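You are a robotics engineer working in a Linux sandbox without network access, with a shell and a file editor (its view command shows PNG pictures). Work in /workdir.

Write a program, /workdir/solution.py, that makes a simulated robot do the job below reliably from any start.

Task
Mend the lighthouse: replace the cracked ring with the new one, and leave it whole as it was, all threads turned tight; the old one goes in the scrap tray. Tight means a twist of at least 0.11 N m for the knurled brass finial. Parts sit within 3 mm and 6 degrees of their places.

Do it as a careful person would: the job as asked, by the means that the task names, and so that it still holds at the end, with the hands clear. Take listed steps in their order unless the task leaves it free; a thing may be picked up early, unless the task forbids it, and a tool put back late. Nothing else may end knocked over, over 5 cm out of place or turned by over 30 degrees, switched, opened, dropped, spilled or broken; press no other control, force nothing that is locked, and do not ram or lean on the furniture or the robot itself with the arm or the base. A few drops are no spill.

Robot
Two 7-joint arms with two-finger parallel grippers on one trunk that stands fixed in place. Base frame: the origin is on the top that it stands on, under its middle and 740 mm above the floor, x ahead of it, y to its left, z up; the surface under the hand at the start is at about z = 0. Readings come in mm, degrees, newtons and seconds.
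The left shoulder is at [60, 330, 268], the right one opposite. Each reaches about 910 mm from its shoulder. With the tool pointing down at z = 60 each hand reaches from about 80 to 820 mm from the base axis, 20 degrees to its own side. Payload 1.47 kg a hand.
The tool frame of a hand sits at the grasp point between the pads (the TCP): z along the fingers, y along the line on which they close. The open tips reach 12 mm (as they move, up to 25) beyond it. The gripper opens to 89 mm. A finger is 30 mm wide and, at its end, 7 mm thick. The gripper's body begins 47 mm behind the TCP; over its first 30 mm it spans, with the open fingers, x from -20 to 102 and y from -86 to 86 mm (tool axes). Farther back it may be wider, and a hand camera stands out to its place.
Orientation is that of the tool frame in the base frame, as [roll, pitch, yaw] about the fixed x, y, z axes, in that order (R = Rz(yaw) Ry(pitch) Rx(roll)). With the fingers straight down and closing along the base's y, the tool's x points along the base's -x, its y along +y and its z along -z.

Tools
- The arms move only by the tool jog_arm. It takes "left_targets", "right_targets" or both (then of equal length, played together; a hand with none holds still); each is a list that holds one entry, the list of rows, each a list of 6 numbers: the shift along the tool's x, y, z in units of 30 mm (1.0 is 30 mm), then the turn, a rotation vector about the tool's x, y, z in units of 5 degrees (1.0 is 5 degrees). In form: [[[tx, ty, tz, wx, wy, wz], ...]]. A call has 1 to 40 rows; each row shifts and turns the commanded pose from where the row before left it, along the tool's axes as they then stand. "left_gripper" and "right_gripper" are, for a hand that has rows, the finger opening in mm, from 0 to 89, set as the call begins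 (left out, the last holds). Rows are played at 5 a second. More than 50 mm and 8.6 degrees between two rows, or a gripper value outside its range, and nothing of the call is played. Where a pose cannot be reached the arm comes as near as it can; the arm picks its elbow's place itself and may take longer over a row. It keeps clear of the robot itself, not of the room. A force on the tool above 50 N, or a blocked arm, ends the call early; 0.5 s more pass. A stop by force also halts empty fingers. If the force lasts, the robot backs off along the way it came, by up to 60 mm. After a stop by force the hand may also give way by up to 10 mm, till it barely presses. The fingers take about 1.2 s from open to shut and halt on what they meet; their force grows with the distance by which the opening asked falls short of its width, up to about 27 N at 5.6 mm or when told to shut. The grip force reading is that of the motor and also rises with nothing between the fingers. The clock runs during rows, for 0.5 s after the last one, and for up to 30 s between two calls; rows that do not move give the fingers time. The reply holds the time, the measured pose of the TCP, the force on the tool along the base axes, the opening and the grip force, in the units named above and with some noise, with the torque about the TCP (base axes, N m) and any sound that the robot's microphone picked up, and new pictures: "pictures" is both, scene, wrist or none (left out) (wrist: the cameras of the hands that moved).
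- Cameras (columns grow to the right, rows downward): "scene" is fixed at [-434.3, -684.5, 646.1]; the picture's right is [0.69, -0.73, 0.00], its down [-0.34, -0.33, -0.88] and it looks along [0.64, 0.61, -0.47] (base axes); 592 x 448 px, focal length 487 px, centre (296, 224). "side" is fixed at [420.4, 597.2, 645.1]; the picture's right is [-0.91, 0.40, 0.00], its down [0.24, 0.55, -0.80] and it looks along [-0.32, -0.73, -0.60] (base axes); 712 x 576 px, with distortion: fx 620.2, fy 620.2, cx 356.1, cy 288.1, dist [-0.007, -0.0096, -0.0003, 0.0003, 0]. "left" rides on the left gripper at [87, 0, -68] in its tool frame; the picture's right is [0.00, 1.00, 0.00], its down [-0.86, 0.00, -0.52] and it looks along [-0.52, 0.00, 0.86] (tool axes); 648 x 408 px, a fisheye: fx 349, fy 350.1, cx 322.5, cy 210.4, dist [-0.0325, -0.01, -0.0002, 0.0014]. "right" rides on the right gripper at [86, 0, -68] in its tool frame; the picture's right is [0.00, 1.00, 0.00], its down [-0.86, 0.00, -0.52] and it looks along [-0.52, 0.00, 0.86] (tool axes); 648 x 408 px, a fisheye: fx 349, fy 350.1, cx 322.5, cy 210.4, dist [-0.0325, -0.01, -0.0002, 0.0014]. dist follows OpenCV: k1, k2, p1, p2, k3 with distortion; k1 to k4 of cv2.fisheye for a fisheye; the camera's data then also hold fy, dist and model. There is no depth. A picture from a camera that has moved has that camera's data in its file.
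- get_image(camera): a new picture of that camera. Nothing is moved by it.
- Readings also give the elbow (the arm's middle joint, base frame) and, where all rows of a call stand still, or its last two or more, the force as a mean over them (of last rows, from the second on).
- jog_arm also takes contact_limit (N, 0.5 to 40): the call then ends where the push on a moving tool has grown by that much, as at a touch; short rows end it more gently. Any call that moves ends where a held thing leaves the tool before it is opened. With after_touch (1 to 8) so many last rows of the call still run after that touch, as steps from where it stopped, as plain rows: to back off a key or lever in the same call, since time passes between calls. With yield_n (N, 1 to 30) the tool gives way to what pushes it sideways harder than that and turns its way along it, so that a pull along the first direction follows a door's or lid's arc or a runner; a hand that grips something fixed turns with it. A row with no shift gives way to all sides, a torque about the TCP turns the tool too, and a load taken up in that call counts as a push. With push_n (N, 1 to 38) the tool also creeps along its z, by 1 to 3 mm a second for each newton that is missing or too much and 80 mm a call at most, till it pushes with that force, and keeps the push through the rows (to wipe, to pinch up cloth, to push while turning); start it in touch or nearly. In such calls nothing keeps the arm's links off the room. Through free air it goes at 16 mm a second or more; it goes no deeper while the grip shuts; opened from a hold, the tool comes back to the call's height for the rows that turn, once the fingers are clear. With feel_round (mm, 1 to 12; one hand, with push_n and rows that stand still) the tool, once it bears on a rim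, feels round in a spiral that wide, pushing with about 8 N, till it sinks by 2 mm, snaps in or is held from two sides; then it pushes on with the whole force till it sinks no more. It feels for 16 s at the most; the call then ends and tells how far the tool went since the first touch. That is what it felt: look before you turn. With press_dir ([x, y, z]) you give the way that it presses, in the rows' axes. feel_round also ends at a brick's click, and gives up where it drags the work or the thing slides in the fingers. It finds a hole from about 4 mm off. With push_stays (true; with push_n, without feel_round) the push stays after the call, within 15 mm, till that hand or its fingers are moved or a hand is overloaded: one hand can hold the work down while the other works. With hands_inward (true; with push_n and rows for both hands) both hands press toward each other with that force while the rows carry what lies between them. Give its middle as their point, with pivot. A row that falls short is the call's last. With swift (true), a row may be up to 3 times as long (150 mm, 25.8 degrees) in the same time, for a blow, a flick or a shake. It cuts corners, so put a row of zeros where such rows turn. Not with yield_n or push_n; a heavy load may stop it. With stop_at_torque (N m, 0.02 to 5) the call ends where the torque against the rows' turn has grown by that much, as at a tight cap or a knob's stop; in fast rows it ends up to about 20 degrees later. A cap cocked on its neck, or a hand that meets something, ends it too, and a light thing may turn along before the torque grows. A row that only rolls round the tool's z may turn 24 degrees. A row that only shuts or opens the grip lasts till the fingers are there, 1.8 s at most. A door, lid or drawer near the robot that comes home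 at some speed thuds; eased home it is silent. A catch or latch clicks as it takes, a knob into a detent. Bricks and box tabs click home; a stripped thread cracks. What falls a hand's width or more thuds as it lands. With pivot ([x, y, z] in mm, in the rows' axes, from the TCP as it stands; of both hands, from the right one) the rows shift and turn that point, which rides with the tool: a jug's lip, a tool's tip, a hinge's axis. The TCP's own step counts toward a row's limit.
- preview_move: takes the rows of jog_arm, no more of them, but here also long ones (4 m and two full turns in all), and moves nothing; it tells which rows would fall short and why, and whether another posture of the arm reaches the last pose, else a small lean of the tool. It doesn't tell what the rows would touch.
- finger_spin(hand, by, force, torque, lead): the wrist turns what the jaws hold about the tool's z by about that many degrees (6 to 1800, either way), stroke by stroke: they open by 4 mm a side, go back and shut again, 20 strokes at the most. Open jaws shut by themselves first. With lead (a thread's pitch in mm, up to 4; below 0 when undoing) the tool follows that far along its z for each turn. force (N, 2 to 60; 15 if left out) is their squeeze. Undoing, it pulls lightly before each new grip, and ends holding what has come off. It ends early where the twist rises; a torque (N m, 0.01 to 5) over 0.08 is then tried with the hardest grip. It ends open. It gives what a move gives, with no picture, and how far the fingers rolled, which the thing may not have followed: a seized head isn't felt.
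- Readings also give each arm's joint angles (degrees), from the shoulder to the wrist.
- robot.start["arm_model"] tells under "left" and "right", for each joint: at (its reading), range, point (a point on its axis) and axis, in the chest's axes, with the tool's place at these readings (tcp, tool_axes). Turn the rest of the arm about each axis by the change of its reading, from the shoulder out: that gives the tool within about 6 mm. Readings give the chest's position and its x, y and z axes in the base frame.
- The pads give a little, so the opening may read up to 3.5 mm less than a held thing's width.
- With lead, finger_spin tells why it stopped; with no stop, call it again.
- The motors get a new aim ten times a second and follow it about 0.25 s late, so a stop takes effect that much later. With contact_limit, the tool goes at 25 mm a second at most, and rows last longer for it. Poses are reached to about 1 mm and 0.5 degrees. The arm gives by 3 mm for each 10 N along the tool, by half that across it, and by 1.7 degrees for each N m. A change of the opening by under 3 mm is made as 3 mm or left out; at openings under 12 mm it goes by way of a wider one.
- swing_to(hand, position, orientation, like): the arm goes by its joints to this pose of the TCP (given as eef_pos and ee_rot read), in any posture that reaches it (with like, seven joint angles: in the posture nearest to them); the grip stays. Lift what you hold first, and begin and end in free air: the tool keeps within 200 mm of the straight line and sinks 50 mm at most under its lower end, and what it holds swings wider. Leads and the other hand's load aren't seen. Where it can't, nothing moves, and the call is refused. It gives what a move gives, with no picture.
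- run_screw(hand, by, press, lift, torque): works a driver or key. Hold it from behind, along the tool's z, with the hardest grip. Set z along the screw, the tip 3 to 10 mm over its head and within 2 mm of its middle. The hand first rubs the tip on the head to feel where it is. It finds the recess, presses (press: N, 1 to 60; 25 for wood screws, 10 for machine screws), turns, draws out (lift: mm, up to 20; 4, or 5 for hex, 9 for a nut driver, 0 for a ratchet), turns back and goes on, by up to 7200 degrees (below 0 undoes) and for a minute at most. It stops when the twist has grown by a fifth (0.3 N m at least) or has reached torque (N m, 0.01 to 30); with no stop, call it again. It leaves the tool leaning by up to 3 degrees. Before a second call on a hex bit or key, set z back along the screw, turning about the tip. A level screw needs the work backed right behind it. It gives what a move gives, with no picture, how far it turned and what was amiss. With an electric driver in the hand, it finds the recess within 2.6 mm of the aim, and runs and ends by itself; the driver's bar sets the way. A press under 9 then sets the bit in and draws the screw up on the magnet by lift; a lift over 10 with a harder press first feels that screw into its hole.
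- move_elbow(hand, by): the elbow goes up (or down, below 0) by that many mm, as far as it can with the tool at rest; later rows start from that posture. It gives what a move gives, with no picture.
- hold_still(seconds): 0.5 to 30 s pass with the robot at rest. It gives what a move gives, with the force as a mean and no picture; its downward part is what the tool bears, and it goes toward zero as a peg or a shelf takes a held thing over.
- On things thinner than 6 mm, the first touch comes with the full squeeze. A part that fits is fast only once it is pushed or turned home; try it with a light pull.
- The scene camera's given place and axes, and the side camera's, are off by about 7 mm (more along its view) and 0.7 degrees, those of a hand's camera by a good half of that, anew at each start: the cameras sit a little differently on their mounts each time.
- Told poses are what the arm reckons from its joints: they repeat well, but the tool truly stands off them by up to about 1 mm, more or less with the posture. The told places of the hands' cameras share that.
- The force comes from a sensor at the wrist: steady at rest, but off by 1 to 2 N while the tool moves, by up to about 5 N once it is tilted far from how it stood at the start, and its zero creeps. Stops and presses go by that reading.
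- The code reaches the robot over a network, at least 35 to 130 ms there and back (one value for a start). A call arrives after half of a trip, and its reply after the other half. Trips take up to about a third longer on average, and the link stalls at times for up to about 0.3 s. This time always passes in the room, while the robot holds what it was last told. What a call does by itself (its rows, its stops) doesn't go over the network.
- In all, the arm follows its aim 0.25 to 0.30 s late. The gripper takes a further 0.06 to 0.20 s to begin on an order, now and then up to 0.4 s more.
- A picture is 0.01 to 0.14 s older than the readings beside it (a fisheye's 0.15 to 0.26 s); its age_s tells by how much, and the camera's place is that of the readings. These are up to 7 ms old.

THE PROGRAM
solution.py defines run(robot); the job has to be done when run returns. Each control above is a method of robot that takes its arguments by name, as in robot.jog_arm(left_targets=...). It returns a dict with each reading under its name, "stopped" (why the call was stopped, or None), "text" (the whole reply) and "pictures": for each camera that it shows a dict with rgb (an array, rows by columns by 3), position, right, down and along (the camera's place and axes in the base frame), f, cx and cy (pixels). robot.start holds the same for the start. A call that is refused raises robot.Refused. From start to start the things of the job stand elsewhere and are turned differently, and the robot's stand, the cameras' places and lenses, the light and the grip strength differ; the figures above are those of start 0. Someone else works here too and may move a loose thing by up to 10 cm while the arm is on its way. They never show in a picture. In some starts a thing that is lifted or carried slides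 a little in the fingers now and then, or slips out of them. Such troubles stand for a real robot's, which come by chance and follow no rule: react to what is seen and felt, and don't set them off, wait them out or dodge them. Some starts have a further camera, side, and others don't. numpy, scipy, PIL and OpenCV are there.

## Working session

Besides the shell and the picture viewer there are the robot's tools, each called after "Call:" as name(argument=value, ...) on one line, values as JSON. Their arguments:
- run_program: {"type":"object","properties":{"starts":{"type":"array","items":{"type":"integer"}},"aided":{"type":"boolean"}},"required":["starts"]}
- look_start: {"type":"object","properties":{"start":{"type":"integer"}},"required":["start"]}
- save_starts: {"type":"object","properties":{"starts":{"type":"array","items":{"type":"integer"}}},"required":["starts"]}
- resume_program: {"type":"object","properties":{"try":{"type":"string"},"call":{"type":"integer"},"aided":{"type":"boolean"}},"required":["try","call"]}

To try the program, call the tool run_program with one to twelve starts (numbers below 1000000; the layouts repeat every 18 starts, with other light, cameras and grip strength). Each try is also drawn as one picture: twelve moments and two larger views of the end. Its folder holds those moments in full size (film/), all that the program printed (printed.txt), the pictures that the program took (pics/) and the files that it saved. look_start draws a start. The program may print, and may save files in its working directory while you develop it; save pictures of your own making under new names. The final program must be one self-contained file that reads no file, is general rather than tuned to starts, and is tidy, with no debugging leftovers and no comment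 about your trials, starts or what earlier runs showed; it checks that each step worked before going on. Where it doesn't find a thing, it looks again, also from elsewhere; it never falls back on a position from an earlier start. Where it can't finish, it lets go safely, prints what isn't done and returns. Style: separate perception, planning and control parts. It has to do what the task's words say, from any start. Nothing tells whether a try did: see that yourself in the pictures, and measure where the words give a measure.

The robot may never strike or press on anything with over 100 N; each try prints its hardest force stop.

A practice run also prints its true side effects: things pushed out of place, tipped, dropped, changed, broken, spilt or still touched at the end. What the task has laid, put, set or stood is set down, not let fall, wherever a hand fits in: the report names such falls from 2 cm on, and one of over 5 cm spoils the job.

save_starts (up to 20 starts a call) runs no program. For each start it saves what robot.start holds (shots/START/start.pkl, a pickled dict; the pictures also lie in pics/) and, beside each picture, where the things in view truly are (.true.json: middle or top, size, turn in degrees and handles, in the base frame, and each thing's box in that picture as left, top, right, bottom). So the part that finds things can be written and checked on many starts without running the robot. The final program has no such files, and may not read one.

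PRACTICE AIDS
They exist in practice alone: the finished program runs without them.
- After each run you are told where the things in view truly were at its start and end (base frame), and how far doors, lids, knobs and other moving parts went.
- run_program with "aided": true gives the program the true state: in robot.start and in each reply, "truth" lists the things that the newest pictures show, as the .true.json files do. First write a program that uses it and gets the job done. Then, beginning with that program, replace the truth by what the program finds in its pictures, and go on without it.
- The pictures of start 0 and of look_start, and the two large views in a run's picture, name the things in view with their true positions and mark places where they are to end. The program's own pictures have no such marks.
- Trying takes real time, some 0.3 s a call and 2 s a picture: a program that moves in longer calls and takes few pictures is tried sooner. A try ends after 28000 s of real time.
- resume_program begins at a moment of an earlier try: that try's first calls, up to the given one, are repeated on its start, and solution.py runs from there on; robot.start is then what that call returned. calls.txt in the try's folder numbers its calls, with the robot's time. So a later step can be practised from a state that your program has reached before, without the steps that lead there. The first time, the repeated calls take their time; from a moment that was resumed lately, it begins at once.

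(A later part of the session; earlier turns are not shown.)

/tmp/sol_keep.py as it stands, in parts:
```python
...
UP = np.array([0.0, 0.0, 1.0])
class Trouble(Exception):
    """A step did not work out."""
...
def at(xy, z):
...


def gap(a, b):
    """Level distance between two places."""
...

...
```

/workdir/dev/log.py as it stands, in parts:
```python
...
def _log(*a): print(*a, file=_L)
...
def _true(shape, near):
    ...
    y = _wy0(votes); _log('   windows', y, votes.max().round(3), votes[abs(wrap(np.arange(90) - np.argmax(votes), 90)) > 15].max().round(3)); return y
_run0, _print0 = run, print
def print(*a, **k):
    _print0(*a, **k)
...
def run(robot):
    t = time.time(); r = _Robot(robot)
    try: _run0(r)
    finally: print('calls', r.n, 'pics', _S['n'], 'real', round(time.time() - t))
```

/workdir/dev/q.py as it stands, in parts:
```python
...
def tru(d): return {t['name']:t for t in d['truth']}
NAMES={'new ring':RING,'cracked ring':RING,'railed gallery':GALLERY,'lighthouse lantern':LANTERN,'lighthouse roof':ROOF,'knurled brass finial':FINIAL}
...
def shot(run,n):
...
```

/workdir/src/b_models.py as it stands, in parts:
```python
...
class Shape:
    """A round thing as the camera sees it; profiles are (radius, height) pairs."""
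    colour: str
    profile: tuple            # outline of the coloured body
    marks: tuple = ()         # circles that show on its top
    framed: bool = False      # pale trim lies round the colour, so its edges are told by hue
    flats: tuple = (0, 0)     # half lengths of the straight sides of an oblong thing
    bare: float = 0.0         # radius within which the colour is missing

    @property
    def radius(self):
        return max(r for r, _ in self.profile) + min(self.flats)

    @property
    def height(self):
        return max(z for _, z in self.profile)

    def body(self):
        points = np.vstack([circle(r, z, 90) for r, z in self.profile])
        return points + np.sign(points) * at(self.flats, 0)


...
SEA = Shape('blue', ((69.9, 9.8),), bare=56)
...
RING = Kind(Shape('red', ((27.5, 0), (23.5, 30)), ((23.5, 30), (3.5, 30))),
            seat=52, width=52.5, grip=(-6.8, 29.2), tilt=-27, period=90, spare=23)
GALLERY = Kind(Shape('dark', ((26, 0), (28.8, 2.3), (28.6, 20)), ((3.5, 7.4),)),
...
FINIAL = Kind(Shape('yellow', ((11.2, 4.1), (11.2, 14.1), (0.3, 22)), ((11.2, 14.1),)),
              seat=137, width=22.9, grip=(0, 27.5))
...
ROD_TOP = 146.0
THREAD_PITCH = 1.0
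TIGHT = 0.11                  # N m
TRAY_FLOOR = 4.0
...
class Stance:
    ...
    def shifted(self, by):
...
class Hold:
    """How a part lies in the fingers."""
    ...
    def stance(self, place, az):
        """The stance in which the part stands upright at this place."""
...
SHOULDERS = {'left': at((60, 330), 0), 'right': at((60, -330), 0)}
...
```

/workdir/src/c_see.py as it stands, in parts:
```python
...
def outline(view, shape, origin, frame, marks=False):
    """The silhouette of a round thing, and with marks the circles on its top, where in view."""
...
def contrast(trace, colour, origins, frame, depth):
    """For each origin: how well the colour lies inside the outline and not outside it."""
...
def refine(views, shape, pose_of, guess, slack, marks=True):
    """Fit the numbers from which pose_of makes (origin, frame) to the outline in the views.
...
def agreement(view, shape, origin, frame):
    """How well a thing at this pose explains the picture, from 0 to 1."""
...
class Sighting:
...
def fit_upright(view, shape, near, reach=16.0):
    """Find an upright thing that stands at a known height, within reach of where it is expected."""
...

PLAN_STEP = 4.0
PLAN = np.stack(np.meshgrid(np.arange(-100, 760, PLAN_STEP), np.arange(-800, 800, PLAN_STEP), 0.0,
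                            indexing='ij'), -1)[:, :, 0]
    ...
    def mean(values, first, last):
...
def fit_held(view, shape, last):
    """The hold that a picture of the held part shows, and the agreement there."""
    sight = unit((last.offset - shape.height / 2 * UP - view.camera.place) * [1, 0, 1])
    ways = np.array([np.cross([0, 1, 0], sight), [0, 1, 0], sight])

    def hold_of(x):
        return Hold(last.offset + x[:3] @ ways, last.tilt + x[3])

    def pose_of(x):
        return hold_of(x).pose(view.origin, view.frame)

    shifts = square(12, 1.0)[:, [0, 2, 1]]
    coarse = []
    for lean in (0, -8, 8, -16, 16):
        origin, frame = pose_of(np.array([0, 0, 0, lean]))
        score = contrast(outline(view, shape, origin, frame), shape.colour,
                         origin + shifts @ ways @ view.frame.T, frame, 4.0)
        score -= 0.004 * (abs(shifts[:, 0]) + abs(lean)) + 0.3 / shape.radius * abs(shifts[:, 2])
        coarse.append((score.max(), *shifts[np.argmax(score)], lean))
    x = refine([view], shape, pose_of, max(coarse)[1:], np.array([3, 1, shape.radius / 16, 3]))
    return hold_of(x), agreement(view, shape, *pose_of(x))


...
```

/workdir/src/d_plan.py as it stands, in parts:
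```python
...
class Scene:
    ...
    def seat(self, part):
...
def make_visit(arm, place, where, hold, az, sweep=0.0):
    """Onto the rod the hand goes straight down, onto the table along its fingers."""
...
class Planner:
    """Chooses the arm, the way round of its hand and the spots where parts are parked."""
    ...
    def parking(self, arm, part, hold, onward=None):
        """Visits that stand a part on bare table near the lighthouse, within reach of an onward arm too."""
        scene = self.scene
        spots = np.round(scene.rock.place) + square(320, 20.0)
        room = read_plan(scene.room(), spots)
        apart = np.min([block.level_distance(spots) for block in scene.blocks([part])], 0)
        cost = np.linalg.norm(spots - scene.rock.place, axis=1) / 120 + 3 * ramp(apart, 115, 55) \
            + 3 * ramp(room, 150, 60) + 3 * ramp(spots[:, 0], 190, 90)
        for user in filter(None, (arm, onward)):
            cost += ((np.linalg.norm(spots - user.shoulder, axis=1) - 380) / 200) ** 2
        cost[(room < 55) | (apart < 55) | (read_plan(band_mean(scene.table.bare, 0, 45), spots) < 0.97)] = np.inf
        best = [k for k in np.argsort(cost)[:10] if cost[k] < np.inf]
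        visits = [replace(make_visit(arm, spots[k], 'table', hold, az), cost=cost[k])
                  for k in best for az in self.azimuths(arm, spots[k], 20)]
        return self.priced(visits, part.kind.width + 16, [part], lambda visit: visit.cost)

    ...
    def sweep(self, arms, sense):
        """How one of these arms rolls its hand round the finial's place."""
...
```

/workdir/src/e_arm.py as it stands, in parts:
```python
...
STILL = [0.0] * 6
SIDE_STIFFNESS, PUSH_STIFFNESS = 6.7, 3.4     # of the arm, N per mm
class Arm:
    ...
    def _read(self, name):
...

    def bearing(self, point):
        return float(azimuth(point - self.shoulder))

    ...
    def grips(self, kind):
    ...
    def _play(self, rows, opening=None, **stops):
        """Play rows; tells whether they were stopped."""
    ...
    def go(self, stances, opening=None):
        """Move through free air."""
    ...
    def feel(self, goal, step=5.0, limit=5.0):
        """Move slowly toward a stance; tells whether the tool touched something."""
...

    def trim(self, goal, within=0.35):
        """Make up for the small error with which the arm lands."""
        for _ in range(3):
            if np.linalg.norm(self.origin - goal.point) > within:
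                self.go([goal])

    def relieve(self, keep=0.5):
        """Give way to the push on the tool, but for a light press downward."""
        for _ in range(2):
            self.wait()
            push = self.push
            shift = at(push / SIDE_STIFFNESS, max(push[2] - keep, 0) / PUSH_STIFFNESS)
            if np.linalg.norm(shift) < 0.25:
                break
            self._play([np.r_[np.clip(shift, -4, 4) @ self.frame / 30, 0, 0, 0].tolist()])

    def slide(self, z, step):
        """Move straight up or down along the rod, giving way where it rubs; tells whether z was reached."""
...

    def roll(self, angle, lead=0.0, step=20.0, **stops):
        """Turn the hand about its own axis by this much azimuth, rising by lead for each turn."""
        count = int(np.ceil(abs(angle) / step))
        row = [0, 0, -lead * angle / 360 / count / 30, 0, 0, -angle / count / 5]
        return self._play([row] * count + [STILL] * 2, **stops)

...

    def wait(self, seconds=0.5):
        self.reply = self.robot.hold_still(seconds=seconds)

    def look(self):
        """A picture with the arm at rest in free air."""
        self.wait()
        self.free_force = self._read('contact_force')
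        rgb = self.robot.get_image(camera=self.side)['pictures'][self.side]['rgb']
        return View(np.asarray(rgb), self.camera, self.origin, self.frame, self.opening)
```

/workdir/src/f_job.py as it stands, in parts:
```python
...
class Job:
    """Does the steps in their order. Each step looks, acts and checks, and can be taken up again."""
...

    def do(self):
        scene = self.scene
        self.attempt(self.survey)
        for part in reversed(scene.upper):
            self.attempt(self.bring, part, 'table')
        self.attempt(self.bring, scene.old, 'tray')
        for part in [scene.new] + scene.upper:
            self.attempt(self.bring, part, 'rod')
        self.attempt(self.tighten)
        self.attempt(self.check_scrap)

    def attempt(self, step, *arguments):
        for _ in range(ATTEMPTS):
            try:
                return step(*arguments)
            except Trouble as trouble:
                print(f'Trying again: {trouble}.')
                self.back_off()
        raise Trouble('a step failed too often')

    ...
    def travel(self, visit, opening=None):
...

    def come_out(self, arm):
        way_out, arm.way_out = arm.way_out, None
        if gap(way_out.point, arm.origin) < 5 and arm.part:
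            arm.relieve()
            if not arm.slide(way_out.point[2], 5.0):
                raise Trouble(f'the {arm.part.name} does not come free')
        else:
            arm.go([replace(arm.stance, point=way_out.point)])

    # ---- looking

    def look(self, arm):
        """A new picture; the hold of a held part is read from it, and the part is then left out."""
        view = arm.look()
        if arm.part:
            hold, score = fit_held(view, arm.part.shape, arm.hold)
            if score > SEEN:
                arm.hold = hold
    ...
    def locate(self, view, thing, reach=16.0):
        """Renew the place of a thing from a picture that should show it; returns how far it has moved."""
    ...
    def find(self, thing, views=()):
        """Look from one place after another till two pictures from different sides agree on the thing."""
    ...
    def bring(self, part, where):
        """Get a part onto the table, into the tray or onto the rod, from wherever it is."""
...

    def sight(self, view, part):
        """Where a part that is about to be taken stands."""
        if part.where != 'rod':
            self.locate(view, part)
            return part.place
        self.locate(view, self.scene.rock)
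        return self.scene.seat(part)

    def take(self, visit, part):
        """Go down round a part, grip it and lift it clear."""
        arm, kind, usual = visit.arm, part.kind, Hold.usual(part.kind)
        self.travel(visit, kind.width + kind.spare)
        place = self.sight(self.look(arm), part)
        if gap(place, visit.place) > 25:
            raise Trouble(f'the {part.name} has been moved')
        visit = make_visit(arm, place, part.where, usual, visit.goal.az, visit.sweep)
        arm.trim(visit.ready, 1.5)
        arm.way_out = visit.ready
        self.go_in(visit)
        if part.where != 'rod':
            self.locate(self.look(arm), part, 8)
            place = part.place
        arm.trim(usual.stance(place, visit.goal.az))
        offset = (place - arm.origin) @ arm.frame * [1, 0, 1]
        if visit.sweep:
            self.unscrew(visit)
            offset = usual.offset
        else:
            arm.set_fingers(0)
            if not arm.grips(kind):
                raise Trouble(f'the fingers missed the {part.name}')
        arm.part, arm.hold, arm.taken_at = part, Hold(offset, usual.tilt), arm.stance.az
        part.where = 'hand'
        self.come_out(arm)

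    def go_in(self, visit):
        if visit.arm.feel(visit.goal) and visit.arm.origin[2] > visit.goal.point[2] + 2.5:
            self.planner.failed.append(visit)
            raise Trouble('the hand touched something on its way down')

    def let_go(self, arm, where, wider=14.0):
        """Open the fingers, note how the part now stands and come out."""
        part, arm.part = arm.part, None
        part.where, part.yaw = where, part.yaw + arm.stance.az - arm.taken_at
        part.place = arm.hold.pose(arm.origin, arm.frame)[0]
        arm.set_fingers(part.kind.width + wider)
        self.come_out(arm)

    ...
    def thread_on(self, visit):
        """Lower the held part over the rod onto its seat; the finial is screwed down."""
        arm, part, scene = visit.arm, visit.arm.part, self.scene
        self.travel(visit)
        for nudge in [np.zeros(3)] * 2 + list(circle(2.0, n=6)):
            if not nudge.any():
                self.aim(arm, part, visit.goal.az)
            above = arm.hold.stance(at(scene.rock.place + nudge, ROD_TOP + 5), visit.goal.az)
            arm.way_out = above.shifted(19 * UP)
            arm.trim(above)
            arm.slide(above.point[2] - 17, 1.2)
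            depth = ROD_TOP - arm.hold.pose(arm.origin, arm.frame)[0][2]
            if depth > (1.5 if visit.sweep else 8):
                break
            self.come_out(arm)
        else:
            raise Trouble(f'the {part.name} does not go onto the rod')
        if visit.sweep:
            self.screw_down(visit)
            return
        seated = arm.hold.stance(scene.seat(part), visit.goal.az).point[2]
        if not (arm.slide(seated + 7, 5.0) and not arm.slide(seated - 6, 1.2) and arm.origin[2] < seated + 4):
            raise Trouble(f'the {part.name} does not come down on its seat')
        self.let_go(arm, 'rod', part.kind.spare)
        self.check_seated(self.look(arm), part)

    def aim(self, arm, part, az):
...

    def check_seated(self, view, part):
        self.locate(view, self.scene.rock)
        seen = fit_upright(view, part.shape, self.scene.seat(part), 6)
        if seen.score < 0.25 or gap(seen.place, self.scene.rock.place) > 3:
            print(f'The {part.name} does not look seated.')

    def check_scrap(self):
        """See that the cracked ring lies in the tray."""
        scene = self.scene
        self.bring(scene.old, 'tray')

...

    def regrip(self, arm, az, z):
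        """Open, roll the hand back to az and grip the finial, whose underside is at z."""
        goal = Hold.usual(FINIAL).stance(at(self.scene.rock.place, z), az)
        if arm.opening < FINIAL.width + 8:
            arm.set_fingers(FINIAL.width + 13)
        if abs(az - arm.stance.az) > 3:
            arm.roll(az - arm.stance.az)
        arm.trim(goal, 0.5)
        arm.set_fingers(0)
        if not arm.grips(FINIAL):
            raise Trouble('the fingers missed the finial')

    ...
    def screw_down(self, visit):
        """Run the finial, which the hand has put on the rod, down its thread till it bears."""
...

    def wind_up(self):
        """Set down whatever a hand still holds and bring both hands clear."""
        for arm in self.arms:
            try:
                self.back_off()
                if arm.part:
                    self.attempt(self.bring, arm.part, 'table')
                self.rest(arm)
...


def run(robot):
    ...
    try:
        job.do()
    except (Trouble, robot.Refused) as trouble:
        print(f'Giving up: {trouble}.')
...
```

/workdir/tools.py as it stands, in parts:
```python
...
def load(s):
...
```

View /workdir/v/a.png

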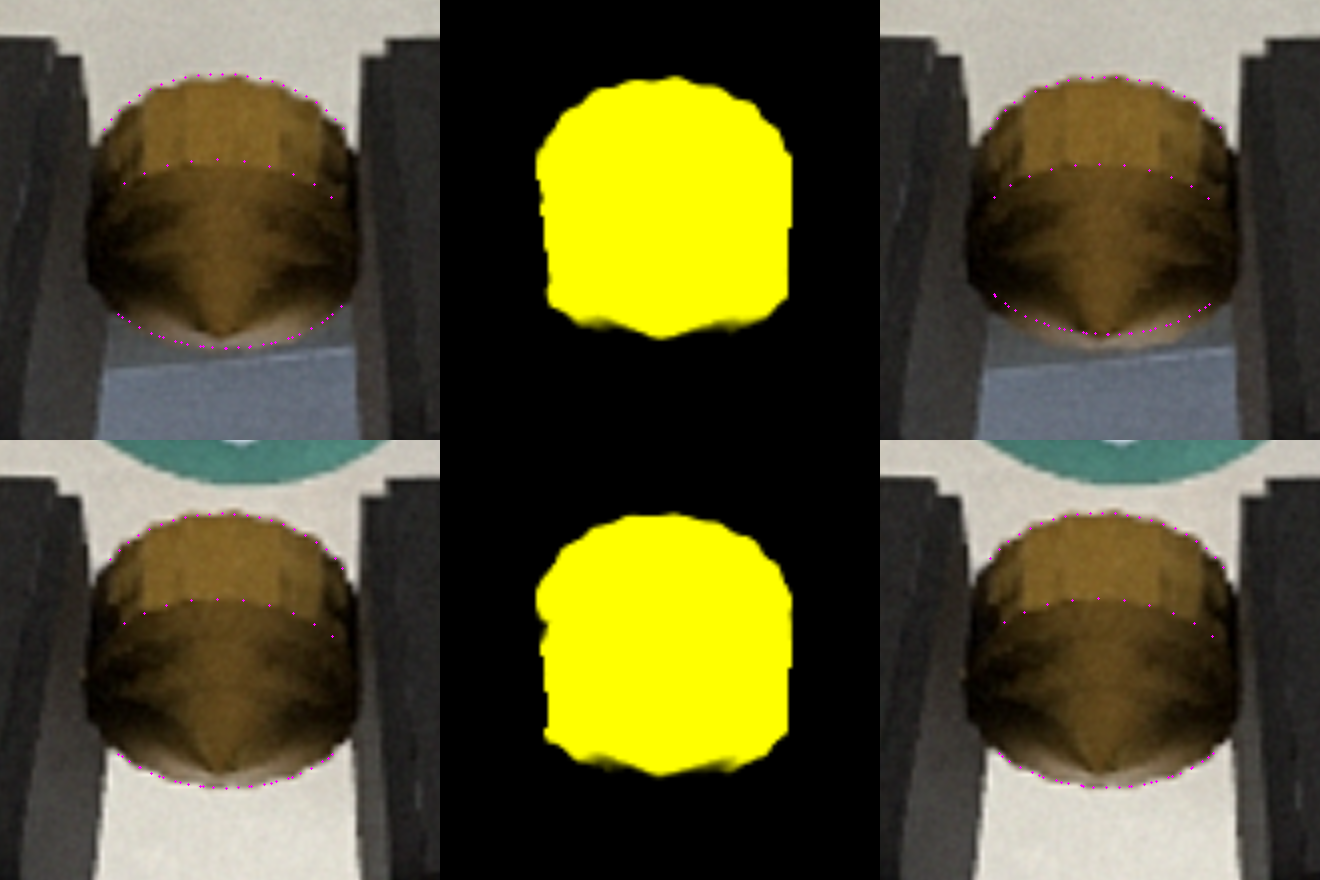

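```bash
cd /workdir && python3 - <<'E'
def sub(path, pairs):
    s=open(path).read()
    for a,b in pairs:
        assert s.count(a)==1,(path,a,s.count(a))
        s=s.replace(a,b)
    open(path,'w').write(s)
def between(path,a,b,new):
    s=open(path).read(); i=s.index(a); j=s.index(b,i)
    open(path,'w').write(s[:i]+new+s[j:])
open('dev/ed.py','w').write('''
def sub(path, pairs):
    s=open(path).read()
    for a,b in pairs:
        assert s.count(a)==1,(path,a,s.count(a))
        s=s.replace(a,b)
    open(path,'w').write(s)
def between(path,a,b,new):
    s=open(path).read(); i=s.index(a); j=s.index(b,i) if b else len(s)
    open(path,'w').write(s[:i]+new+s[j:])
''')
sub('src/b_models.py',[("grip=(-6.8, 29.2), tilt=-27","grip=(-7.5, 29.9), tilt=-30"),
 ("THREAD_PITCH = 1.0\n","THREAD_PITCH, THREAD_START = 1.0, 143.0     # the finial's underside lies there before it is screwed on\n")])
sub('src/c_see.py',[("0.3 / shape.radius * abs(shifts[:, 2])","10 / shape.radius ** 2 * abs(shifts[:, 2])"),
 ("np.array([3, 1, shape.radius / 16, 3])","np.array([3, 1, (shape.radius / 22) ** 3, 3])"),
 ('''PLAN_STEP = 4.0
''','''def fit_on_rod(view, shape, foot, lowest):
    """Find how high a part sits on the rod."""
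    level = np.eye(3)
    origins = np.array([at(foot, z) for z in np.arange(lowest - 4, ROD_TOP + 2, 1.0)])
    score = [contrast(outline(view, shape, origin, level), shape.colour, origin[None], level, 3.0)[0]
             for origin in origins]
    place = refine([view], shape, lambda x: (x, level), origins[np.argmax(score)], np.array([0.1, 0.1, 5]))
    return Sighting(place, 0.0, agreement(view, shape, place, level))


PLAN_STEP = 4.0
''')])
sub('src/d_plan.py',[("axis=1) / 120 + 3","axis=1) / 90 + 3")])
between('src/e_arm.py','    def trim(','    def relieve','''    def trim(self, goal, within=0.7):
        """Make up for the small error with which the arm lands."""
        for _ in range(2):
            if np.linalg.norm(self.origin - goal.point) > within:
                self.go([goal])

''')
between('src/e_arm.py','    def roll(','    def wait(','''    def roll(self, angle, rise=0.0, opening=None, **stops):
        """Set the fingers, then turn the hand about its own axis by this much azimuth while it rises."""
        count = int(np.ceil(abs(angle) / 20.5))
        row = [0, 0, -rise / count / 30, 0, 0, -angle / count / 5]
        return self._play([STILL] * 2 * (opening is not None) + [row] * count + [STILL] * 2, opening, **stops)

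    def set_fingers(self, opening):
        self._play([STILL] * 2, opening)

''')
sub('src/e_arm.py',[('''        for _ in range(2):
            self.wait()
            push = self.push
''','''        self.wait()
        for _ in range(2):
            push = self.push
'''),("self.frame / 30, 0, 0, 0].tolist()])","self.frame / 30, 0, 0, 0].tolist()] + [STILL] * 2)")])
f='src/f_job.py'
between(f,'    def do(self):','    def attempt(','''    def steps(self):
        scene = self.scene
        return [(self.survey,)] \\
            + [(self.bring, part, 'table') for part in reversed(scene.upper)] \\
            + [(self.bring, scene.old, 'tray')] \\
            + [(self.bring, part, 'rod') for part in [scene.new] + scene.upper] \\
            + [(self.tighten,), (self.check_scrap,)]

''')
sub(f,[("        job.do()\n","        for step in job.steps():\n            job.attempt(*step)\n")])
between(f,'    def come_out(','    # ---- looking','''    def come_out(self, arm):
        way_out, arm.way_out = arm.way_out, None
        if arm.part and gap(arm.origin, self.scene.rock.place) < 20:
            arm.relieve()
            if not arm.slide(way_out.point[2], 5.0):
                raise Trouble(f'the {arm.part.name} does not come off the rod')
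        else:
            arm.go([replace(arm.stance, point=way_out.point)])

''')
between(f,'    def sight(','    def let_go(','''    def sight(self, view, part):
        """Where a part that is about to be taken stands."""
        if part.where != 'rod':
            self.locate(view, part)
            return part.place
        self.locate(view, self.scene.rock)
        seen = fit_on_rod(view, part.shape, self.scene.rock.place, part.kind.seat)
        if seen.score < 0.25:
            part.where, part.place = 'lost', self.scene.rock.place
            raise Trouble(f'the {part.name} is not on the lighthouse')
        raised = seen.place[2] - part.kind.seat
        return self.scene.seat(part) + (raised * UP if raised > 1.5 else 0)

    def take(self, visit, part):
        """Go down round a part, grip it and lift it clear."""
        arm, kind, usual = visit.arm, part.kind, Hold.usual(part.kind)
        self.travel(visit, kind.width + kind.spare)
        place = self.sight(self.look(arm), part)
        if gap(place, visit.place) > 25:
            raise Trouble(f'the {part.name} has been moved')
        visit = make_visit(arm, place, part.where, usual, visit.goal.az, visit.sweep)
        self.go_in(visit)
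        if part.where != 'rod':
            self.locate(self.look(arm), part, 8)
            place = part.place
        if visit.sweep:
            hold = self.unscrew(visit)
        else:
            arm.trim(usual.stance(place, visit.goal.az))
            hold = Hold((place - arm.origin) @ arm.frame * [1, 0, 1], usual.tilt)
            arm.set_fingers(0)
            if not arm.grips(kind):
                raise Trouble(f'the fingers missed the {part.name}')
        arm.part, arm.hold, arm.taken_at = part, hold, arm.stance.az
        part.where = 'hand'
        self.come_out(arm)

    def go_in(self, visit):
        """From ready to the goal, slowly wherever the hand may touch something."""
        arm = visit.arm
        arm.trim(visit.ready, 2.0)
        arm.way_out = visit.ready
        if arm.feel(visit.goal) and arm.origin[2] > visit.goal.point[2] + 2.5:
            self.planner.failed.append(visit)
            raise Trouble('the hand touched something on its way down')

''')
sub(f,[('''        arm.trim(visit.ready, 1.5)
        arm.way_out = visit.ready
        self.go_in(replace(visit, goal=visit.goal.shifted(9 * UP)))''','''        self.go_in(replace(visit, goal=visit.goal.shifted(7 * UP)))'''),
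('''        if visit.sweep:
            self.screw_down(visit)
            return
''','''        if visit.sweep:
            arm.part, part.where = None, 'rod'
            arm.roll(visit.sweep, THREAD_PITCH * visit.sweep / 360, stop_at_torque=0.1)
            arm.set_fingers(FINIAL.width + 13)
            self.come_out(arm)
            return
'''),
('''        self.check_seated(self.look(arm), part)
''','''        if self.sight(self.look(arm), part)[2] > part.kind.seat + 3:
            print(f'The {part.name} does not look seated.')
''')])
between(f,'    def check_seated(','    def check_scrap','')
between(f,'    def regrip(','    def wind_up(','''    def roll_back(self, arm, goal):
        """Let go of the finial and bring the open hand round to where the next stroke begins."""
        if arm.opening < FINIAL.width + 8 or abs(goal.az - arm.stance.az) > 3:
            rise = goal.point[2] - arm.origin[2] + arm.push[2] / PUSH_STIFFNESS
            arm.roll(goal.az - arm.stance.az, rise, FINIAL.width + 12)
        arm.trim(goal, 1.1)

    def stroke(self, arm, angle, rise, **stops):
        """Grip the finial and turn it; tells whether a stop ended the turn."""
        stopped = arm.roll(angle, rise, 0, **stops)
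        if not arm.grips(FINIAL):
            arm.set_fingers(0)
        if not arm.grips(FINIAL):
            raise Trouble('the fingers missed the finial')
        return stopped

    def unscrew(self, visit):
        """Undo the finial stroke by stroke, each with a light pull, till it follows; returns its hold."""
        arm, usual = visit.arm, Hold.usual(FINIAL)
        lead = THREAD_PITCH * visit.sweep / 360
        for z in visit.place[2] + np.arange(0, 9, lead):
            goal = usual.stance(at(visit.place, min(z, THREAD_START - lead)), visit.goal.az)
            self.roll_back(arm, goal.shifted(-1.5 * UP) if z < FINIAL.seat + 1 else goal)
            offset = (at(visit.place, THREAD_START - lead / 2) - arm.origin) @ arm.frame * [1, 0, 1]
            self.stroke(arm, visit.sweep, lead + 2.0)
            if arm.push[2] > -1.6 and not arm.feel(arm.stance.shifted(7 * UP), 1.0, 2.5):
                return Hold(offset, 0.0)
        raise Trouble('the finial does not come off')

    def tighten(self):
        """Run the finial down its thread till it bears, then turn it tight."""
        scene, finial = self.scene, self.scene.finial
        self.bring(finial, 'rod')
        if scene.rock.where == 'lost':
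            self.find(scene.rock)
        visit = self.planner.sweep([arm for arm in self.arms if arm.camera.calibrated], -1)
        arm = visit.arm
        self.travel(visit, FINIAL.width + 12)
        self.sight(self.look(arm), finial)
        visit = make_visit(arm, scene.seat(finial) - 2 * UP, 'rod', Hold.usual(FINIAL), visit.goal.az, visit.sweep)
        self.go_in(visit)
        twist = turns = 0.0
        while turns < 9 and twist < TIGHT + 0.015:
            self.roll_back(arm, visit.goal)
            bears = self.stroke(arm, visit.sweep, THREAD_PITCH * visit.sweep / 360, stop_at_torque=0.07)
            turns += max(visit.goal.az - arm.stance.az, 45) / 360
            if bears:
                twist = self.wring(arm, visit.goal)
        arm.set_fingers(FINIAL.width + 12)
        self.come_out(arm)
        if self.sight(self.look(arm), finial)[2] > FINIAL.seat + 2.5:
            raise Trouble('the finial has not come down on the roof')
        if twist < TIGHT:
            raise Trouble('the finial does not get tight')
        self.tight = True

    def wring(self, arm, goal):
        """With a fresh grip, turn the finial on in small steps; returns the greatest twist that it bore."""
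        self.roll_back(arm, goal)
        zero = arm.mean_twist()
        arm.set_fingers(0)
        twists = []
        while len(twists) < 10:
            arm.roll(-6.0)
            twists.append(arm.mean_twist() - zero)
            if len(twists) > 1 and max(twists) < 0.03:
                break
        print((np.array(twists) * 1000).round())
        return max(twists)

''')
between('src/e_arm.py','    @property\n    def twist','    def bearing','')
sub('src/e_arm.py',[('''    def look(self):''','''    def mean_twist(self):
        """The torque that resists screwing down, as a mean of a few readings."""
        readings = [self._read('ft_torque')[2]]
        for _ in range(2):
            self.wait()
            readings.append(self._read('ft_torque')[2])
        return float(np.mean(readings))

    def look(self):''')])
sub('dev/log.py',[("_run0, _print0 = run, print\n",'''_fr0 = fit_on_rod
def fit_on_rod(view, shape, foot, lowest):
    s = _fr0(view, shape, foot, lowest); p, t = _true(shape, s.place)
    _log('   onrod', shape.colour, s.place, f'{s.score:.2f}', '' if p is None else f"err {s.place - p} tilt {t.get('tilt')} yaw {t.get('yaw')}")
    return s
RESUME = None
_steps0 = Job.steps
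class _P(pickle.Pickler):
    def persistent_id(s, o):
        if isinstance(o, _Robot): return 'robot'
        if isinstance(o, type) and globals().get(o.__name__) is o: return o.__name__
        if isinstance(o, (Kind, Shape)): return next((n for n in ('RING', 'GALLERY', 'LANTERN', 'ROOF', 'FINIAL', 'SEA', 'TRAY') if globals()[n] is o), None) or next(n + '.shape' for n in ('RING', 'GALLERY', 'LANTERN', 'ROOF', 'FINIAL') if globals()[n].shape is o)
        if isinstance(o, dict) and 'text' in o: return 'reply'
def _steps(self):
    first = 0
    if RESUME:
        u = pickle.Unpickler(open(f'/workdir/runs/{RESUME[0]}/state_{RESUME[1]:02d}.pkl', 'rb'))
        u.persistent_load = lambda k: self.robot if k == 'robot' else self.robot.start if k == 'reply' else eval(k)
        self.__dict__.update(u.load()); self.planner = Planner(self.scene, self.arms, self.can_do); first = RESUME[1]
    for k, step in list(enumerate(_steps0(self)))[first:]:
        _log('STEP', k, step[0].__name__, *[getattr(a, 'name', a) for a in step[1:]], 'after call', self.robot.n)
        _P(open(f'state_{k:02d}.pkl', 'wb')).dump({a: b for a, b in self.__dict__.items() if a not in ('planner', 'robot')})
        yield step
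Job.steps = _steps
_run0, _print0 = run, print
''')])
sub('dev/log.py',[("""    try: _run0(r)
""","""    if RESUME: r.start = dict(robot.hold_still(seconds=0.5), pictures={h: robot.get_image(camera=h)['pictures'][h] for h in SHOULDERS})
    try: _run0(r)
""")])
E
cat > lg.sh <<'E'
#!/bin/bash
# compact log: lg.sh RUN [from] [to]
awk -v a=${2:-0} -v b=${3:-99999} '$1 ~ /^[0-9]+$/ {n=$1} n>=a && n<=b' /workdir/runs/$1/log.txt | sed -e 's/stopped in row \([0-9]*\) ([a-z ]*): the force on the tool changed.*/STOP\1/' -e 's/stopped in row \([0-9]*\) ([a-z ]*): /STOP\1 /' -e 's/ J7 [-0-9.]*//' -e 's/\[-\?1[78][0-9.]*, \([-0-9.]*, [-0-9.]*\)\] F/[\1] F/' -e 's/, /,/g' -e 's/<\(fetch\|bring\)//g' | cut -c1-${W:-175}
E
chmod +x lg.sh; ./build.sh log; cd dev; python3 - <<'E'
from q import *
for n in (8,47,11,14,17,22,27,31,35,43):
    d,v=shot('014_start3',n); h0=Hold(*d['hold']); k=[k for nm,k in NAMES.items() if d['part'] in nm][0]
    h,s=fit_held(v,k.shape,h0); print(n,d['part'],h.offset-h0.offset,round(h.tilt-h0.tilt,1),round(s,2))
for n,nm in ((7,'knurled brass finial'),(48,'knurled brass finial'),(10,'lighthouse roof'),(44,'lighthouse roof'),(13,'lighthouse lantern'),(36,'lighthouse lantern'),(16,'railed gallery'),(32,'railed gallery'),(20,'cracked ring'),(28,'new ring')):
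    d,v=shot('014_start3',n); k=NAMES[nm]; f=fit_upright(v,SEA,np.array([240,-50,0.])).place
    s=fit_on_rod(v,k.shape,f,k.seat); print(n,nm,s.place[2]-(tru(d)[nm]['centre'][2]-k.shape.height/2),s.score)
E
```

```text
1606 lines
8 finial [-0.09  0.03 -0.08] 0.6 0.73
47 finial [0.04 0.02 0.03] 0.0 0.74
11 roof [ 0.13  0.04 -0.24] 0.2 0.88
14 lantern [-0.25  0.03 -0.25] -0.1 0.84
17 gallery [0.21 0.04 0.47] 0.5 0.87
22 cracked ring [-0.47  0.13 -0.  ] 0.4 0.91
27 new ring [ 0.07 -0.21  0.16] 0.2 0.87
31 gallery [-0.86  0.03  0.43] -0.1 0.82
35 lantern [ 0.36  0.08 -0.21] -0.3 0.77
43 roof [ 0.05  0.02 -0.67] 0.2 0.84
7 knurled brass finial -0.20598482322176892 0.949553370475769
48 knurled brass finial -0.01760599589002254 0.9335793256759644
10 lighthouse roof 0.31595854338563356 0.9349705576896667
44 lighthouse roof 0.4867393033013059 0.9524581432342529
13 lighthouse lantern 0.13814611969436896 0.7389230132102966
36 lighthouse lantern -0.45879517775881595 0.7250646948814392
16 railed gallery -1.0785721549968912 0.6351039409637451
32 railed gallery -1.475663076465679 0.622097909450531
20 cracked ring -0.46441065343052657 0.9006144404411316
28 new ring -0.016397002589791043 0.922797441482544
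```

Call:
run_program(starts=[0,2,6], aided=true)

```text
start 0: the program ran to its end; ended at 1056 s after 692 calls; force stops 0; side effects: none; picture: runs/016_start0/film.png
truly, at the start (base frame, mm): new ring middle [93.0, -13.0, 15.0], turned -164.0 degrees; railed gallery middle [140.0, -150.0, 92.0], turned -90.0 degrees; lighthouse lantern middle [140.0, -150.0, 103.0], turned -90.0 degrees; lighthouse roof middle [140.0, -150.0, 127.0], turned -90.0 degrees; knurled brass finial middle [140.0, -150.0, 148.0], turned -90.0 degrees; cracked ring middle [140.0, -150.0, 67.0], turned -90.0 degrees; mayak scrap top [106.0, 160.0, 4.0], turned -55.0 degrees; leaflet middle [464.0, -373.0, 133.0], turned -101.0 degrees; lighthouse rock middle [140.0, -150.0, 73.0], turned -90.0 degrees
truly, at the end (base frame, mm): new ring middle [142.0, -151.0, 67.0], turned -142.0 degrees; railed gallery middle [142.0, -150.0, 92.0], turned -54.0 degrees; lighthouse lantern middle [142.0, -151.0, 103.0], turned -56.0 degrees; lighthouse roof middle [143.0, -151.0, 127.0], turned -60.0 degrees; knurled brass finial middle [143.0, -151.0, 148.0], turned 80.0 degrees; cracked ring middle [107.0, 160.0, 19.0], turned 65.0 degrees; mayak scrap top [106.0, 160.0, 4.0], turned -55.0 degrees; leaflet middle [464.0, -373.0, 133.0], turned -101.0 degrees; paint pot middle [535.0, 350.0, 26.0], turned -60.0 degrees; glue bottle middle [545.0, 250.0, 60.0], turned -90.0 degrees
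Trying again: the gallery is not where it was.
Trying again: the gallery is not where it was.
Trying again: the gallery is not where it was.
Trying again: the gallery is not where it was.
[ 33.  40.  80. 100.  63.  73.  93.  53.  63.  63.]
[107.  70.  43.  87.  77.  63.   3.  70.  73.  63.]
[ 73.  77.  30.  57.  70. -13. 100.  83.  60.  90.]
[103.  90.  37.  77. 123.  93.  97.  60.  70.  43.]
[113.  70.  57.  37. 117.  87.  77. 123.  57. 103.]
[ 77. 107.  73.  30.  90.  87.  97. 117.  47.  60.]
[ 83.  97.  87.  50.  63. 140.  90.  87.  70.  83.]
The lighthouse is mended.
calls 692 pics 62 real 1348

start 2: the program ran to its end; ended at 404 s after 339 calls; force stops 0; side effects: none; picture: runs/016_start2/film.png
truly, at the start (base frame, mm): new ring middle [103.0, 112.0, 15.0], turned 68.0 degrees; railed gallery middle [219.0, 134.0, 92.0], turned 45.0 degrees; lighthouse lantern middle [219.0, 134.0, 103.0], turned 45.0 degrees; lighthouse roof middle [219.0, 134.0, 127.0], turned 45.0 degrees; knurled brass finial middle [219.0, 134.0, 148.0], turned 45.0 degrees; cracked ring middle [219.0, 134.0, 67.0], turned 45.0 degrees; mayak scrap top [107.0, -166.0, 4.0], turned 65.0 degrees; leaflet middle [378.0, 495.0, 133.0], turned 50.0 degrees; lighthouse rock middle [219.0, 134.0, 73.0], turned 45.0 degrees
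truly, at the end (base frame, mm): new ring middle [103.0, 112.0, 15.0], turned 68.0 degrees; railed gallery middle [319.0, 33.0, 10.0], turned -23.0 degrees; lighthouse lantern middle [180.0, -26.0, 14.0], turned 11.0 degrees; lighthouse roof middle [400.0, 73.0, 10.0], turned 32.0 degrees; knurled brass finial middle [280.0, -45.0, 11.0], turned 118.0 degrees; cracked ring middle [109.0, -165.0, 19.0], turned 154.0 degrees; mayak scrap top [107.0, -166.0, 4.0], turned 65.0 degrees; lighthouse rock middle [219.0, 133.0, 73.0], turned 53.0 degrees; leaflet middle [378.0, 495.0, 133.0], turned 50.0 degrees; scrap tray middle [107.0, -166.0, 13.0], turned 65.0 degrees
Trying again: the right arm fell short.
Trying again: the right arm fell short.
Trying again: the right arm fell short.
Trying again: the right arm fell short.
Trying again: the right arm fell short.
Trying again: the right arm fell short.
Trying again: the right arm fell short.
Trying again: the right arm fell short.
Giving up: a step failed too often.
The right hand could not be brought to rest: the right arm fell short.
Not done: the new ring is not on the lighthouse; the gallery is not on the lighthouse; the lantern is not on the lighthouse; the roof is not on the lighthouse; the finial is not on the lighthouse; the finial has not been tightened.
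calls 339 pics 31 real 430

start 6: the program ran to its end; ended at 819 s after 480 calls; force stops 0; side effects: none; picture: runs/016_start6/film.png
truly, at the start (base frame, mm): new ring middle [270.0, 378.0, 15.0], turned 126.0 degrees; railed gallery middle [240.0, 250.0, 92.0], turned -90.0 degrees; lighthouse lantern middle [240.0, 250.0, 103.0], turned -90.0 degrees; lighthouse roof middle [240.0, 250.0, 127.0], turned -90.0 degrees; knurled brass finial middle [240.0, 250.0, 148.0], turned -90.0 degrees; cracked ring middle [240.0, 250.0, 67.0], turned -90.0 degrees; mayak scrap top [210.0, 540.0, 4.0], turned -85.0 degrees; leaflet middle [467.0, -3.0, 133.0], turned -78.0 degrees; scrap tray middle [210.0, 540.0, 13.0], turned -85.0 degrees; lighthouse rock middle [240.0, 250.0, 73.0], turned -90.0 degrees; glue bottle middle [645.0, 650.0, 60.0], turned -90.0 degrees
truly, at the end (base frame, mm): new ring middle [237.0, 251.0, 67.0], turned 117.0 degrees; railed gallery middle [237.0, 251.0, 92.0], turned -61.0 degrees; lighthouse lantern middle [237.0, 251.0, 103.0], turned -61.0 degrees; lighthouse roof middle [237.0, 251.0, 127.0], turned -61.0 degrees; knurled brass finial middle [237.0, 251.0, 148.0], turned 69.0 degrees; cracked ring middle [210.0, 540.0, 19.0], turned 38.0 degrees; mayak scrap top [210.0, 540.0, 4.0], turned -85.0 degrees; lighthouse rock middle [237.0, 251.0, 73.0], turned -61.0 degrees
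Trying again: the gallery is not where it was.
[97. 80. 30. 97. 63. 47. 93. 93. 67. 77.]
[ 57.  73.  10.  47.  43.  37. 133.  83.  73. -70.]
The lighthouse is mended.
calls 480 pics 52 real 895
```

```bash
cd /workdir && grep -n "STEP\|PRINT" runs/016_start2/log.txt | head -12; ./lg.sh 016_start2 280 325; grep -B3 "PRINT Trying again: the gall" runs/016_start0/log.txt runs/016_start6/log.txt -h | cut -c1-200
```

```text
1:STEP 0 survey after call 0
16:STEP 1 bring finial table after call 10
82:STEP 2 bring roof table after call 77
105:STEP 3 bring lantern table after call 100
124:STEP 4 bring gallery table after call 119
145:STEP 5 bring cracked ring tray after call 140
175:STEP 6 bring new ring rod after call 169
195:PRINT Trying again: the right arm fell short.
215:PRINT Trying again: the right arm fell short.
235:PRINT Trying again: the right arm fell short.
255:PRINT Trying again: the right arm fell short.
275:PRINT Trying again: the right arm fell short.
280   preview no: right hand would fall short: row 1,2 (row 1: the arm would meet the other arm; short by 25.0 mm and 0.0 degrees; another posture of the arm reaches t
281   preview no: right hand would fall short: row 2,3 (row 2: the arm would meet the other arm; short by 49.0 mm and 0.0 degrees; another posture of the arm reaches t
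282   preview no: right hand would fall short: row 1 (row 1: the arm would meet the other arm; short by 25.0 mm and 0.0 degrees; another posture of the arm reaches the 
283   preview no: right hand would fall short: row 2,3,4,5,6,7,8 (row 2: the arm would meet the other arm; short by 49.0 mm and 0.0 degrees; another posture of th
285   preview no: right hand would fall short: row 1 (row 1: the arm would meet the other arm; short by 25.0 mm and 0.0 degrees; another posture of the arm reaches the 
287   preview no: right hand would fall short: row 1 (row 1: the arm would meet the other arm; short by 25.0 mm and 0.0 degrees; another posture of the arm reaches the 
288   preview no: right hand would fall short: row 1 (row 1: the arm would meet the other arm; short by 25.0 mm and 0.0 degrees; another posture of the arm reaches the 
289   preview no: right hand would fall short: row 2,3,4,5,6 (row 2: the arm would meet the other arm; short by 17.0 mm and 19.0 degrees; another posture of the arm
290   preview no: right hand would fall short: row 1,2,3,4,5,6 (row 1: the arm would meet the other arm; short by 25.0 mm and 0.0 degrees; no clear posture reaches
291   preview no: right hand would fall short: row 1,2,3,4,5,6 (row 1: the arm would meet the other arm; short by 25.0 mm and 0.0 degrees; no clear posture reaches
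292   preview no: right hand would fall short: row 1,2,3,4,5,6 (row 1: the arm would meet the other arm; short by 25.0 mm and 0.0 degrees; no clear posture reaches
293   preview no: right hand would fall short: row 1 (row 1: the arm would meet the other arm; short by 25.0 mm and 0.0 degrees; another posture of the arm reaches the 
294   preview no: right hand would fall short: row 2,3,4,5,6,7,8,9,10,11,12,13 (row 2: the arm would meet the other arm; short by 49.0 mm and 0.0 degrees; an
295 390.2 r go<rest [126.8,136.2,174.2] [-0.1,44.7] F [-0.6,-0.2,0.0] T 0.01 op 88.8 0.0 
PRINT Trying again: the right arm fell short.
297 392.1 r go<travel [126.4,136.0,130.4] [0.1,44.6] F [-0.1,-0.2,0.4] T 0.02 op 88.8 0.1 
PIC 29 look<read_windows
   fit red [102.2 112.2   0. ] 0.91 moved 0.1 err [-0.8  0.2  0. ] tilt 0 yaw 68.0
   windows 67.76195845484295 0.546 0.0
   windows 67.76195845484295 0.546 0.0
301   preview no: right hand would fall short: row 1,2 (row 1: the arm would meet the other arm; short by 25.0 mm and 0.0 degrees; another posture of the arm reaches t
302   preview no: right hand would fall short: row 1,2,3 (row 1: the arm would meet the other arm; short by 3.0 mm and 0.0 degrees; another posture of the arm reaches
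303   preview no: right hand would fall short: row 1 (row 1: the arm would meet the other arm; short by 25.0 mm and 0.0 degrees; another posture of the arm reaches the 
304   preview no: right hand would fall short: row 1,2,3,4,5,6,7,8 (row 1: the arm would meet the other arm; short by 3.0 mm and 0.0 degrees; another posture of 
306   preview no: right hand would fall short: row 1 (row 1: the arm would meet the other arm; short by 25.0 mm and 0.0 degrees; another posture of the arm reaches the 
308   preview no: right hand would fall short: row 1 (row 1: the arm would meet the other arm; short by 25.0 mm and 0.0 degrees; another posture of the arm reaches the 
309   preview no: right hand would fall short: row 1 (row 1: the arm would meet the other arm; short by 25.0 mm and 0.0 degrees; another posture of the arm reaches the 
310   preview no: right hand would fall short: row 2,3,4,5,6 (row 2: the arm would meet the other arm; short by 18.0 mm and 20.0 degrees; another posture of the arm
311   preview no: right hand would fall short: row 1,2,3,4,5,6 (row 1: the arm would meet the other arm; short by 25.0 mm and 0.0 degrees; no clear posture reaches
312   preview no: right hand would fall short: row 1,2,3,4,5,6 (row 1: the arm would meet the other arm; short by 25.0 mm and 0.0 degrees; no clear posture reaches
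313   preview no: right hand would fall short: row 1,2,3,4,5,6 (row 1: the arm would meet the other arm; short by 25.0 mm and 0.0 degrees; no clear posture reaches
314   preview no: right hand would fall short: row 1 (row 1: the arm would meet the other arm; short by 25.0 mm and 0.0 degrees; another posture of the arm reaches the 
315   preview no: right hand would fall short: row 1,2,3,4,5,6,7,8,9,10,11,12,13 (row 1: the arm would meet the other arm; short by 3.0 mm and 0.0 degrees; 
316 396.8 r go<rest [127.0,136.6,175.1] [0.1,44.5] F [-0.5,-0.2,0.0] T 0.01 op 88.8 0.1 
PRINT Trying again: the right arm fell short.
318 398.7 r go<travel [126.9,136.3,130.0] [0.1,44.6] F [-0.3,-0.6,0.5] T 0.01 op 88.8 0.1 
PIC 30 look<read_windows
   fit red [102.7 112.3   0. ] 0.91 moved 0.5 err [-0.3  0.3  0. ] tilt 0 yaw 68.0
   windows 67.90175877757815 0.542 0.0
   windows 67.90175877757815 0.542 0.0
322   preview no: right hand would fall short: row 1,2 (row 1: the arm would meet the other arm; short by 25.0 mm and 0.0 degrees; another posture of the arm reaches t
323   preview no: right hand would fall short: row 2,3 (row 2: the arm would meet the other arm; short by 49.0 mm and 0.0 degrees; another posture of the arm reaches t
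324   preview no: right hand would fall short: row 1 (row 1: the arm would meet the other arm; short by 25.0 mm and 0.0 degrees; another posture of the arm reaches the 
325   preview no: right hand would fall short: row 2,3,4,5,6,7,8 (row 2: the arm would meet the other arm; short by 49.0 mm and 0.0 degrees; another posture of th
232 408.2 r feel<go_in [303.2, 111.2, 24.2] [179.8, 0.2, 61.2] F [0.2, 0.1, 0.1] T 0.01 op 74.8 0.0 J7 -21.8 
PIC 30 look<take<fetch<bring
   fit dark [296.5 119.5   0. ] -0.00 moved 10.4 err [ 22.5 -61.5   0. ] tilt 0 yaw -49.0
PRINT Trying again: the gallery is not where it was.
--
250 429.5 r feel<go_in [275.2, 181.2, 24.7] [-179.9, 0.0, 67.4] F [0.1, 0.0, 0.3] T 0.01 op 72.8 0.1 J7 -22.7 
PIC 34 look<take<fetch<bring
   fit dark [279.1 187.4   0. ] 0.24 moved 8.0 err [5.1 6.4 0. ] tilt 0 yaw -49.0
PRINT Trying again: the gallery is not where it was.
--
268 450.9 r feel<go_in [275.7, 179.8, 24.2] [-180.0, -0.1, 67.0] F [0.2, 0.1, 0.3] T 0.02 op 74.0 0.0 J7 -22.8 
PIC 38 look<take<fetch<bring
   fit dark [279.2 187.7   0. ] 0.26 moved 8.1 err [5.2 6.7 0. ] tilt 0 yaw -49.0
PRINT Trying again: the gallery is not where it was.
--
286 472.1 r feel<go_in [275.4, 181.3, 24.3] [-179.8, 0.0, 67.3] F [0.2, -0.1, 0.2] T 0.02 op 74.0 0.1 J7 -23.6 
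PIC 42 look<take<fetch<bring
   fit dark [275.3 180.8   0. ] 0.34 moved 0.3 err [ 1.3 -0.2  0. ] tilt 0 yaw -49.0
PRINT Trying again: the gallery is not where it was.
--
172 318.3 l go<come_out [517.6, 450.8, 130.1] [180.0, 0.3, 14.7] F [-0.4, 0.2, 0.3] T 0.0 op 72.8 0.0 J7 0.5 
PIC 21 look<set_down<bring
   fit dark [518.  451.2   0. ] 0.20 moved 0.7 err [-0.   0.2  0. ] tilt 0 yaw -52.0
PRINT Trying again: the gallery is not where it was.
```

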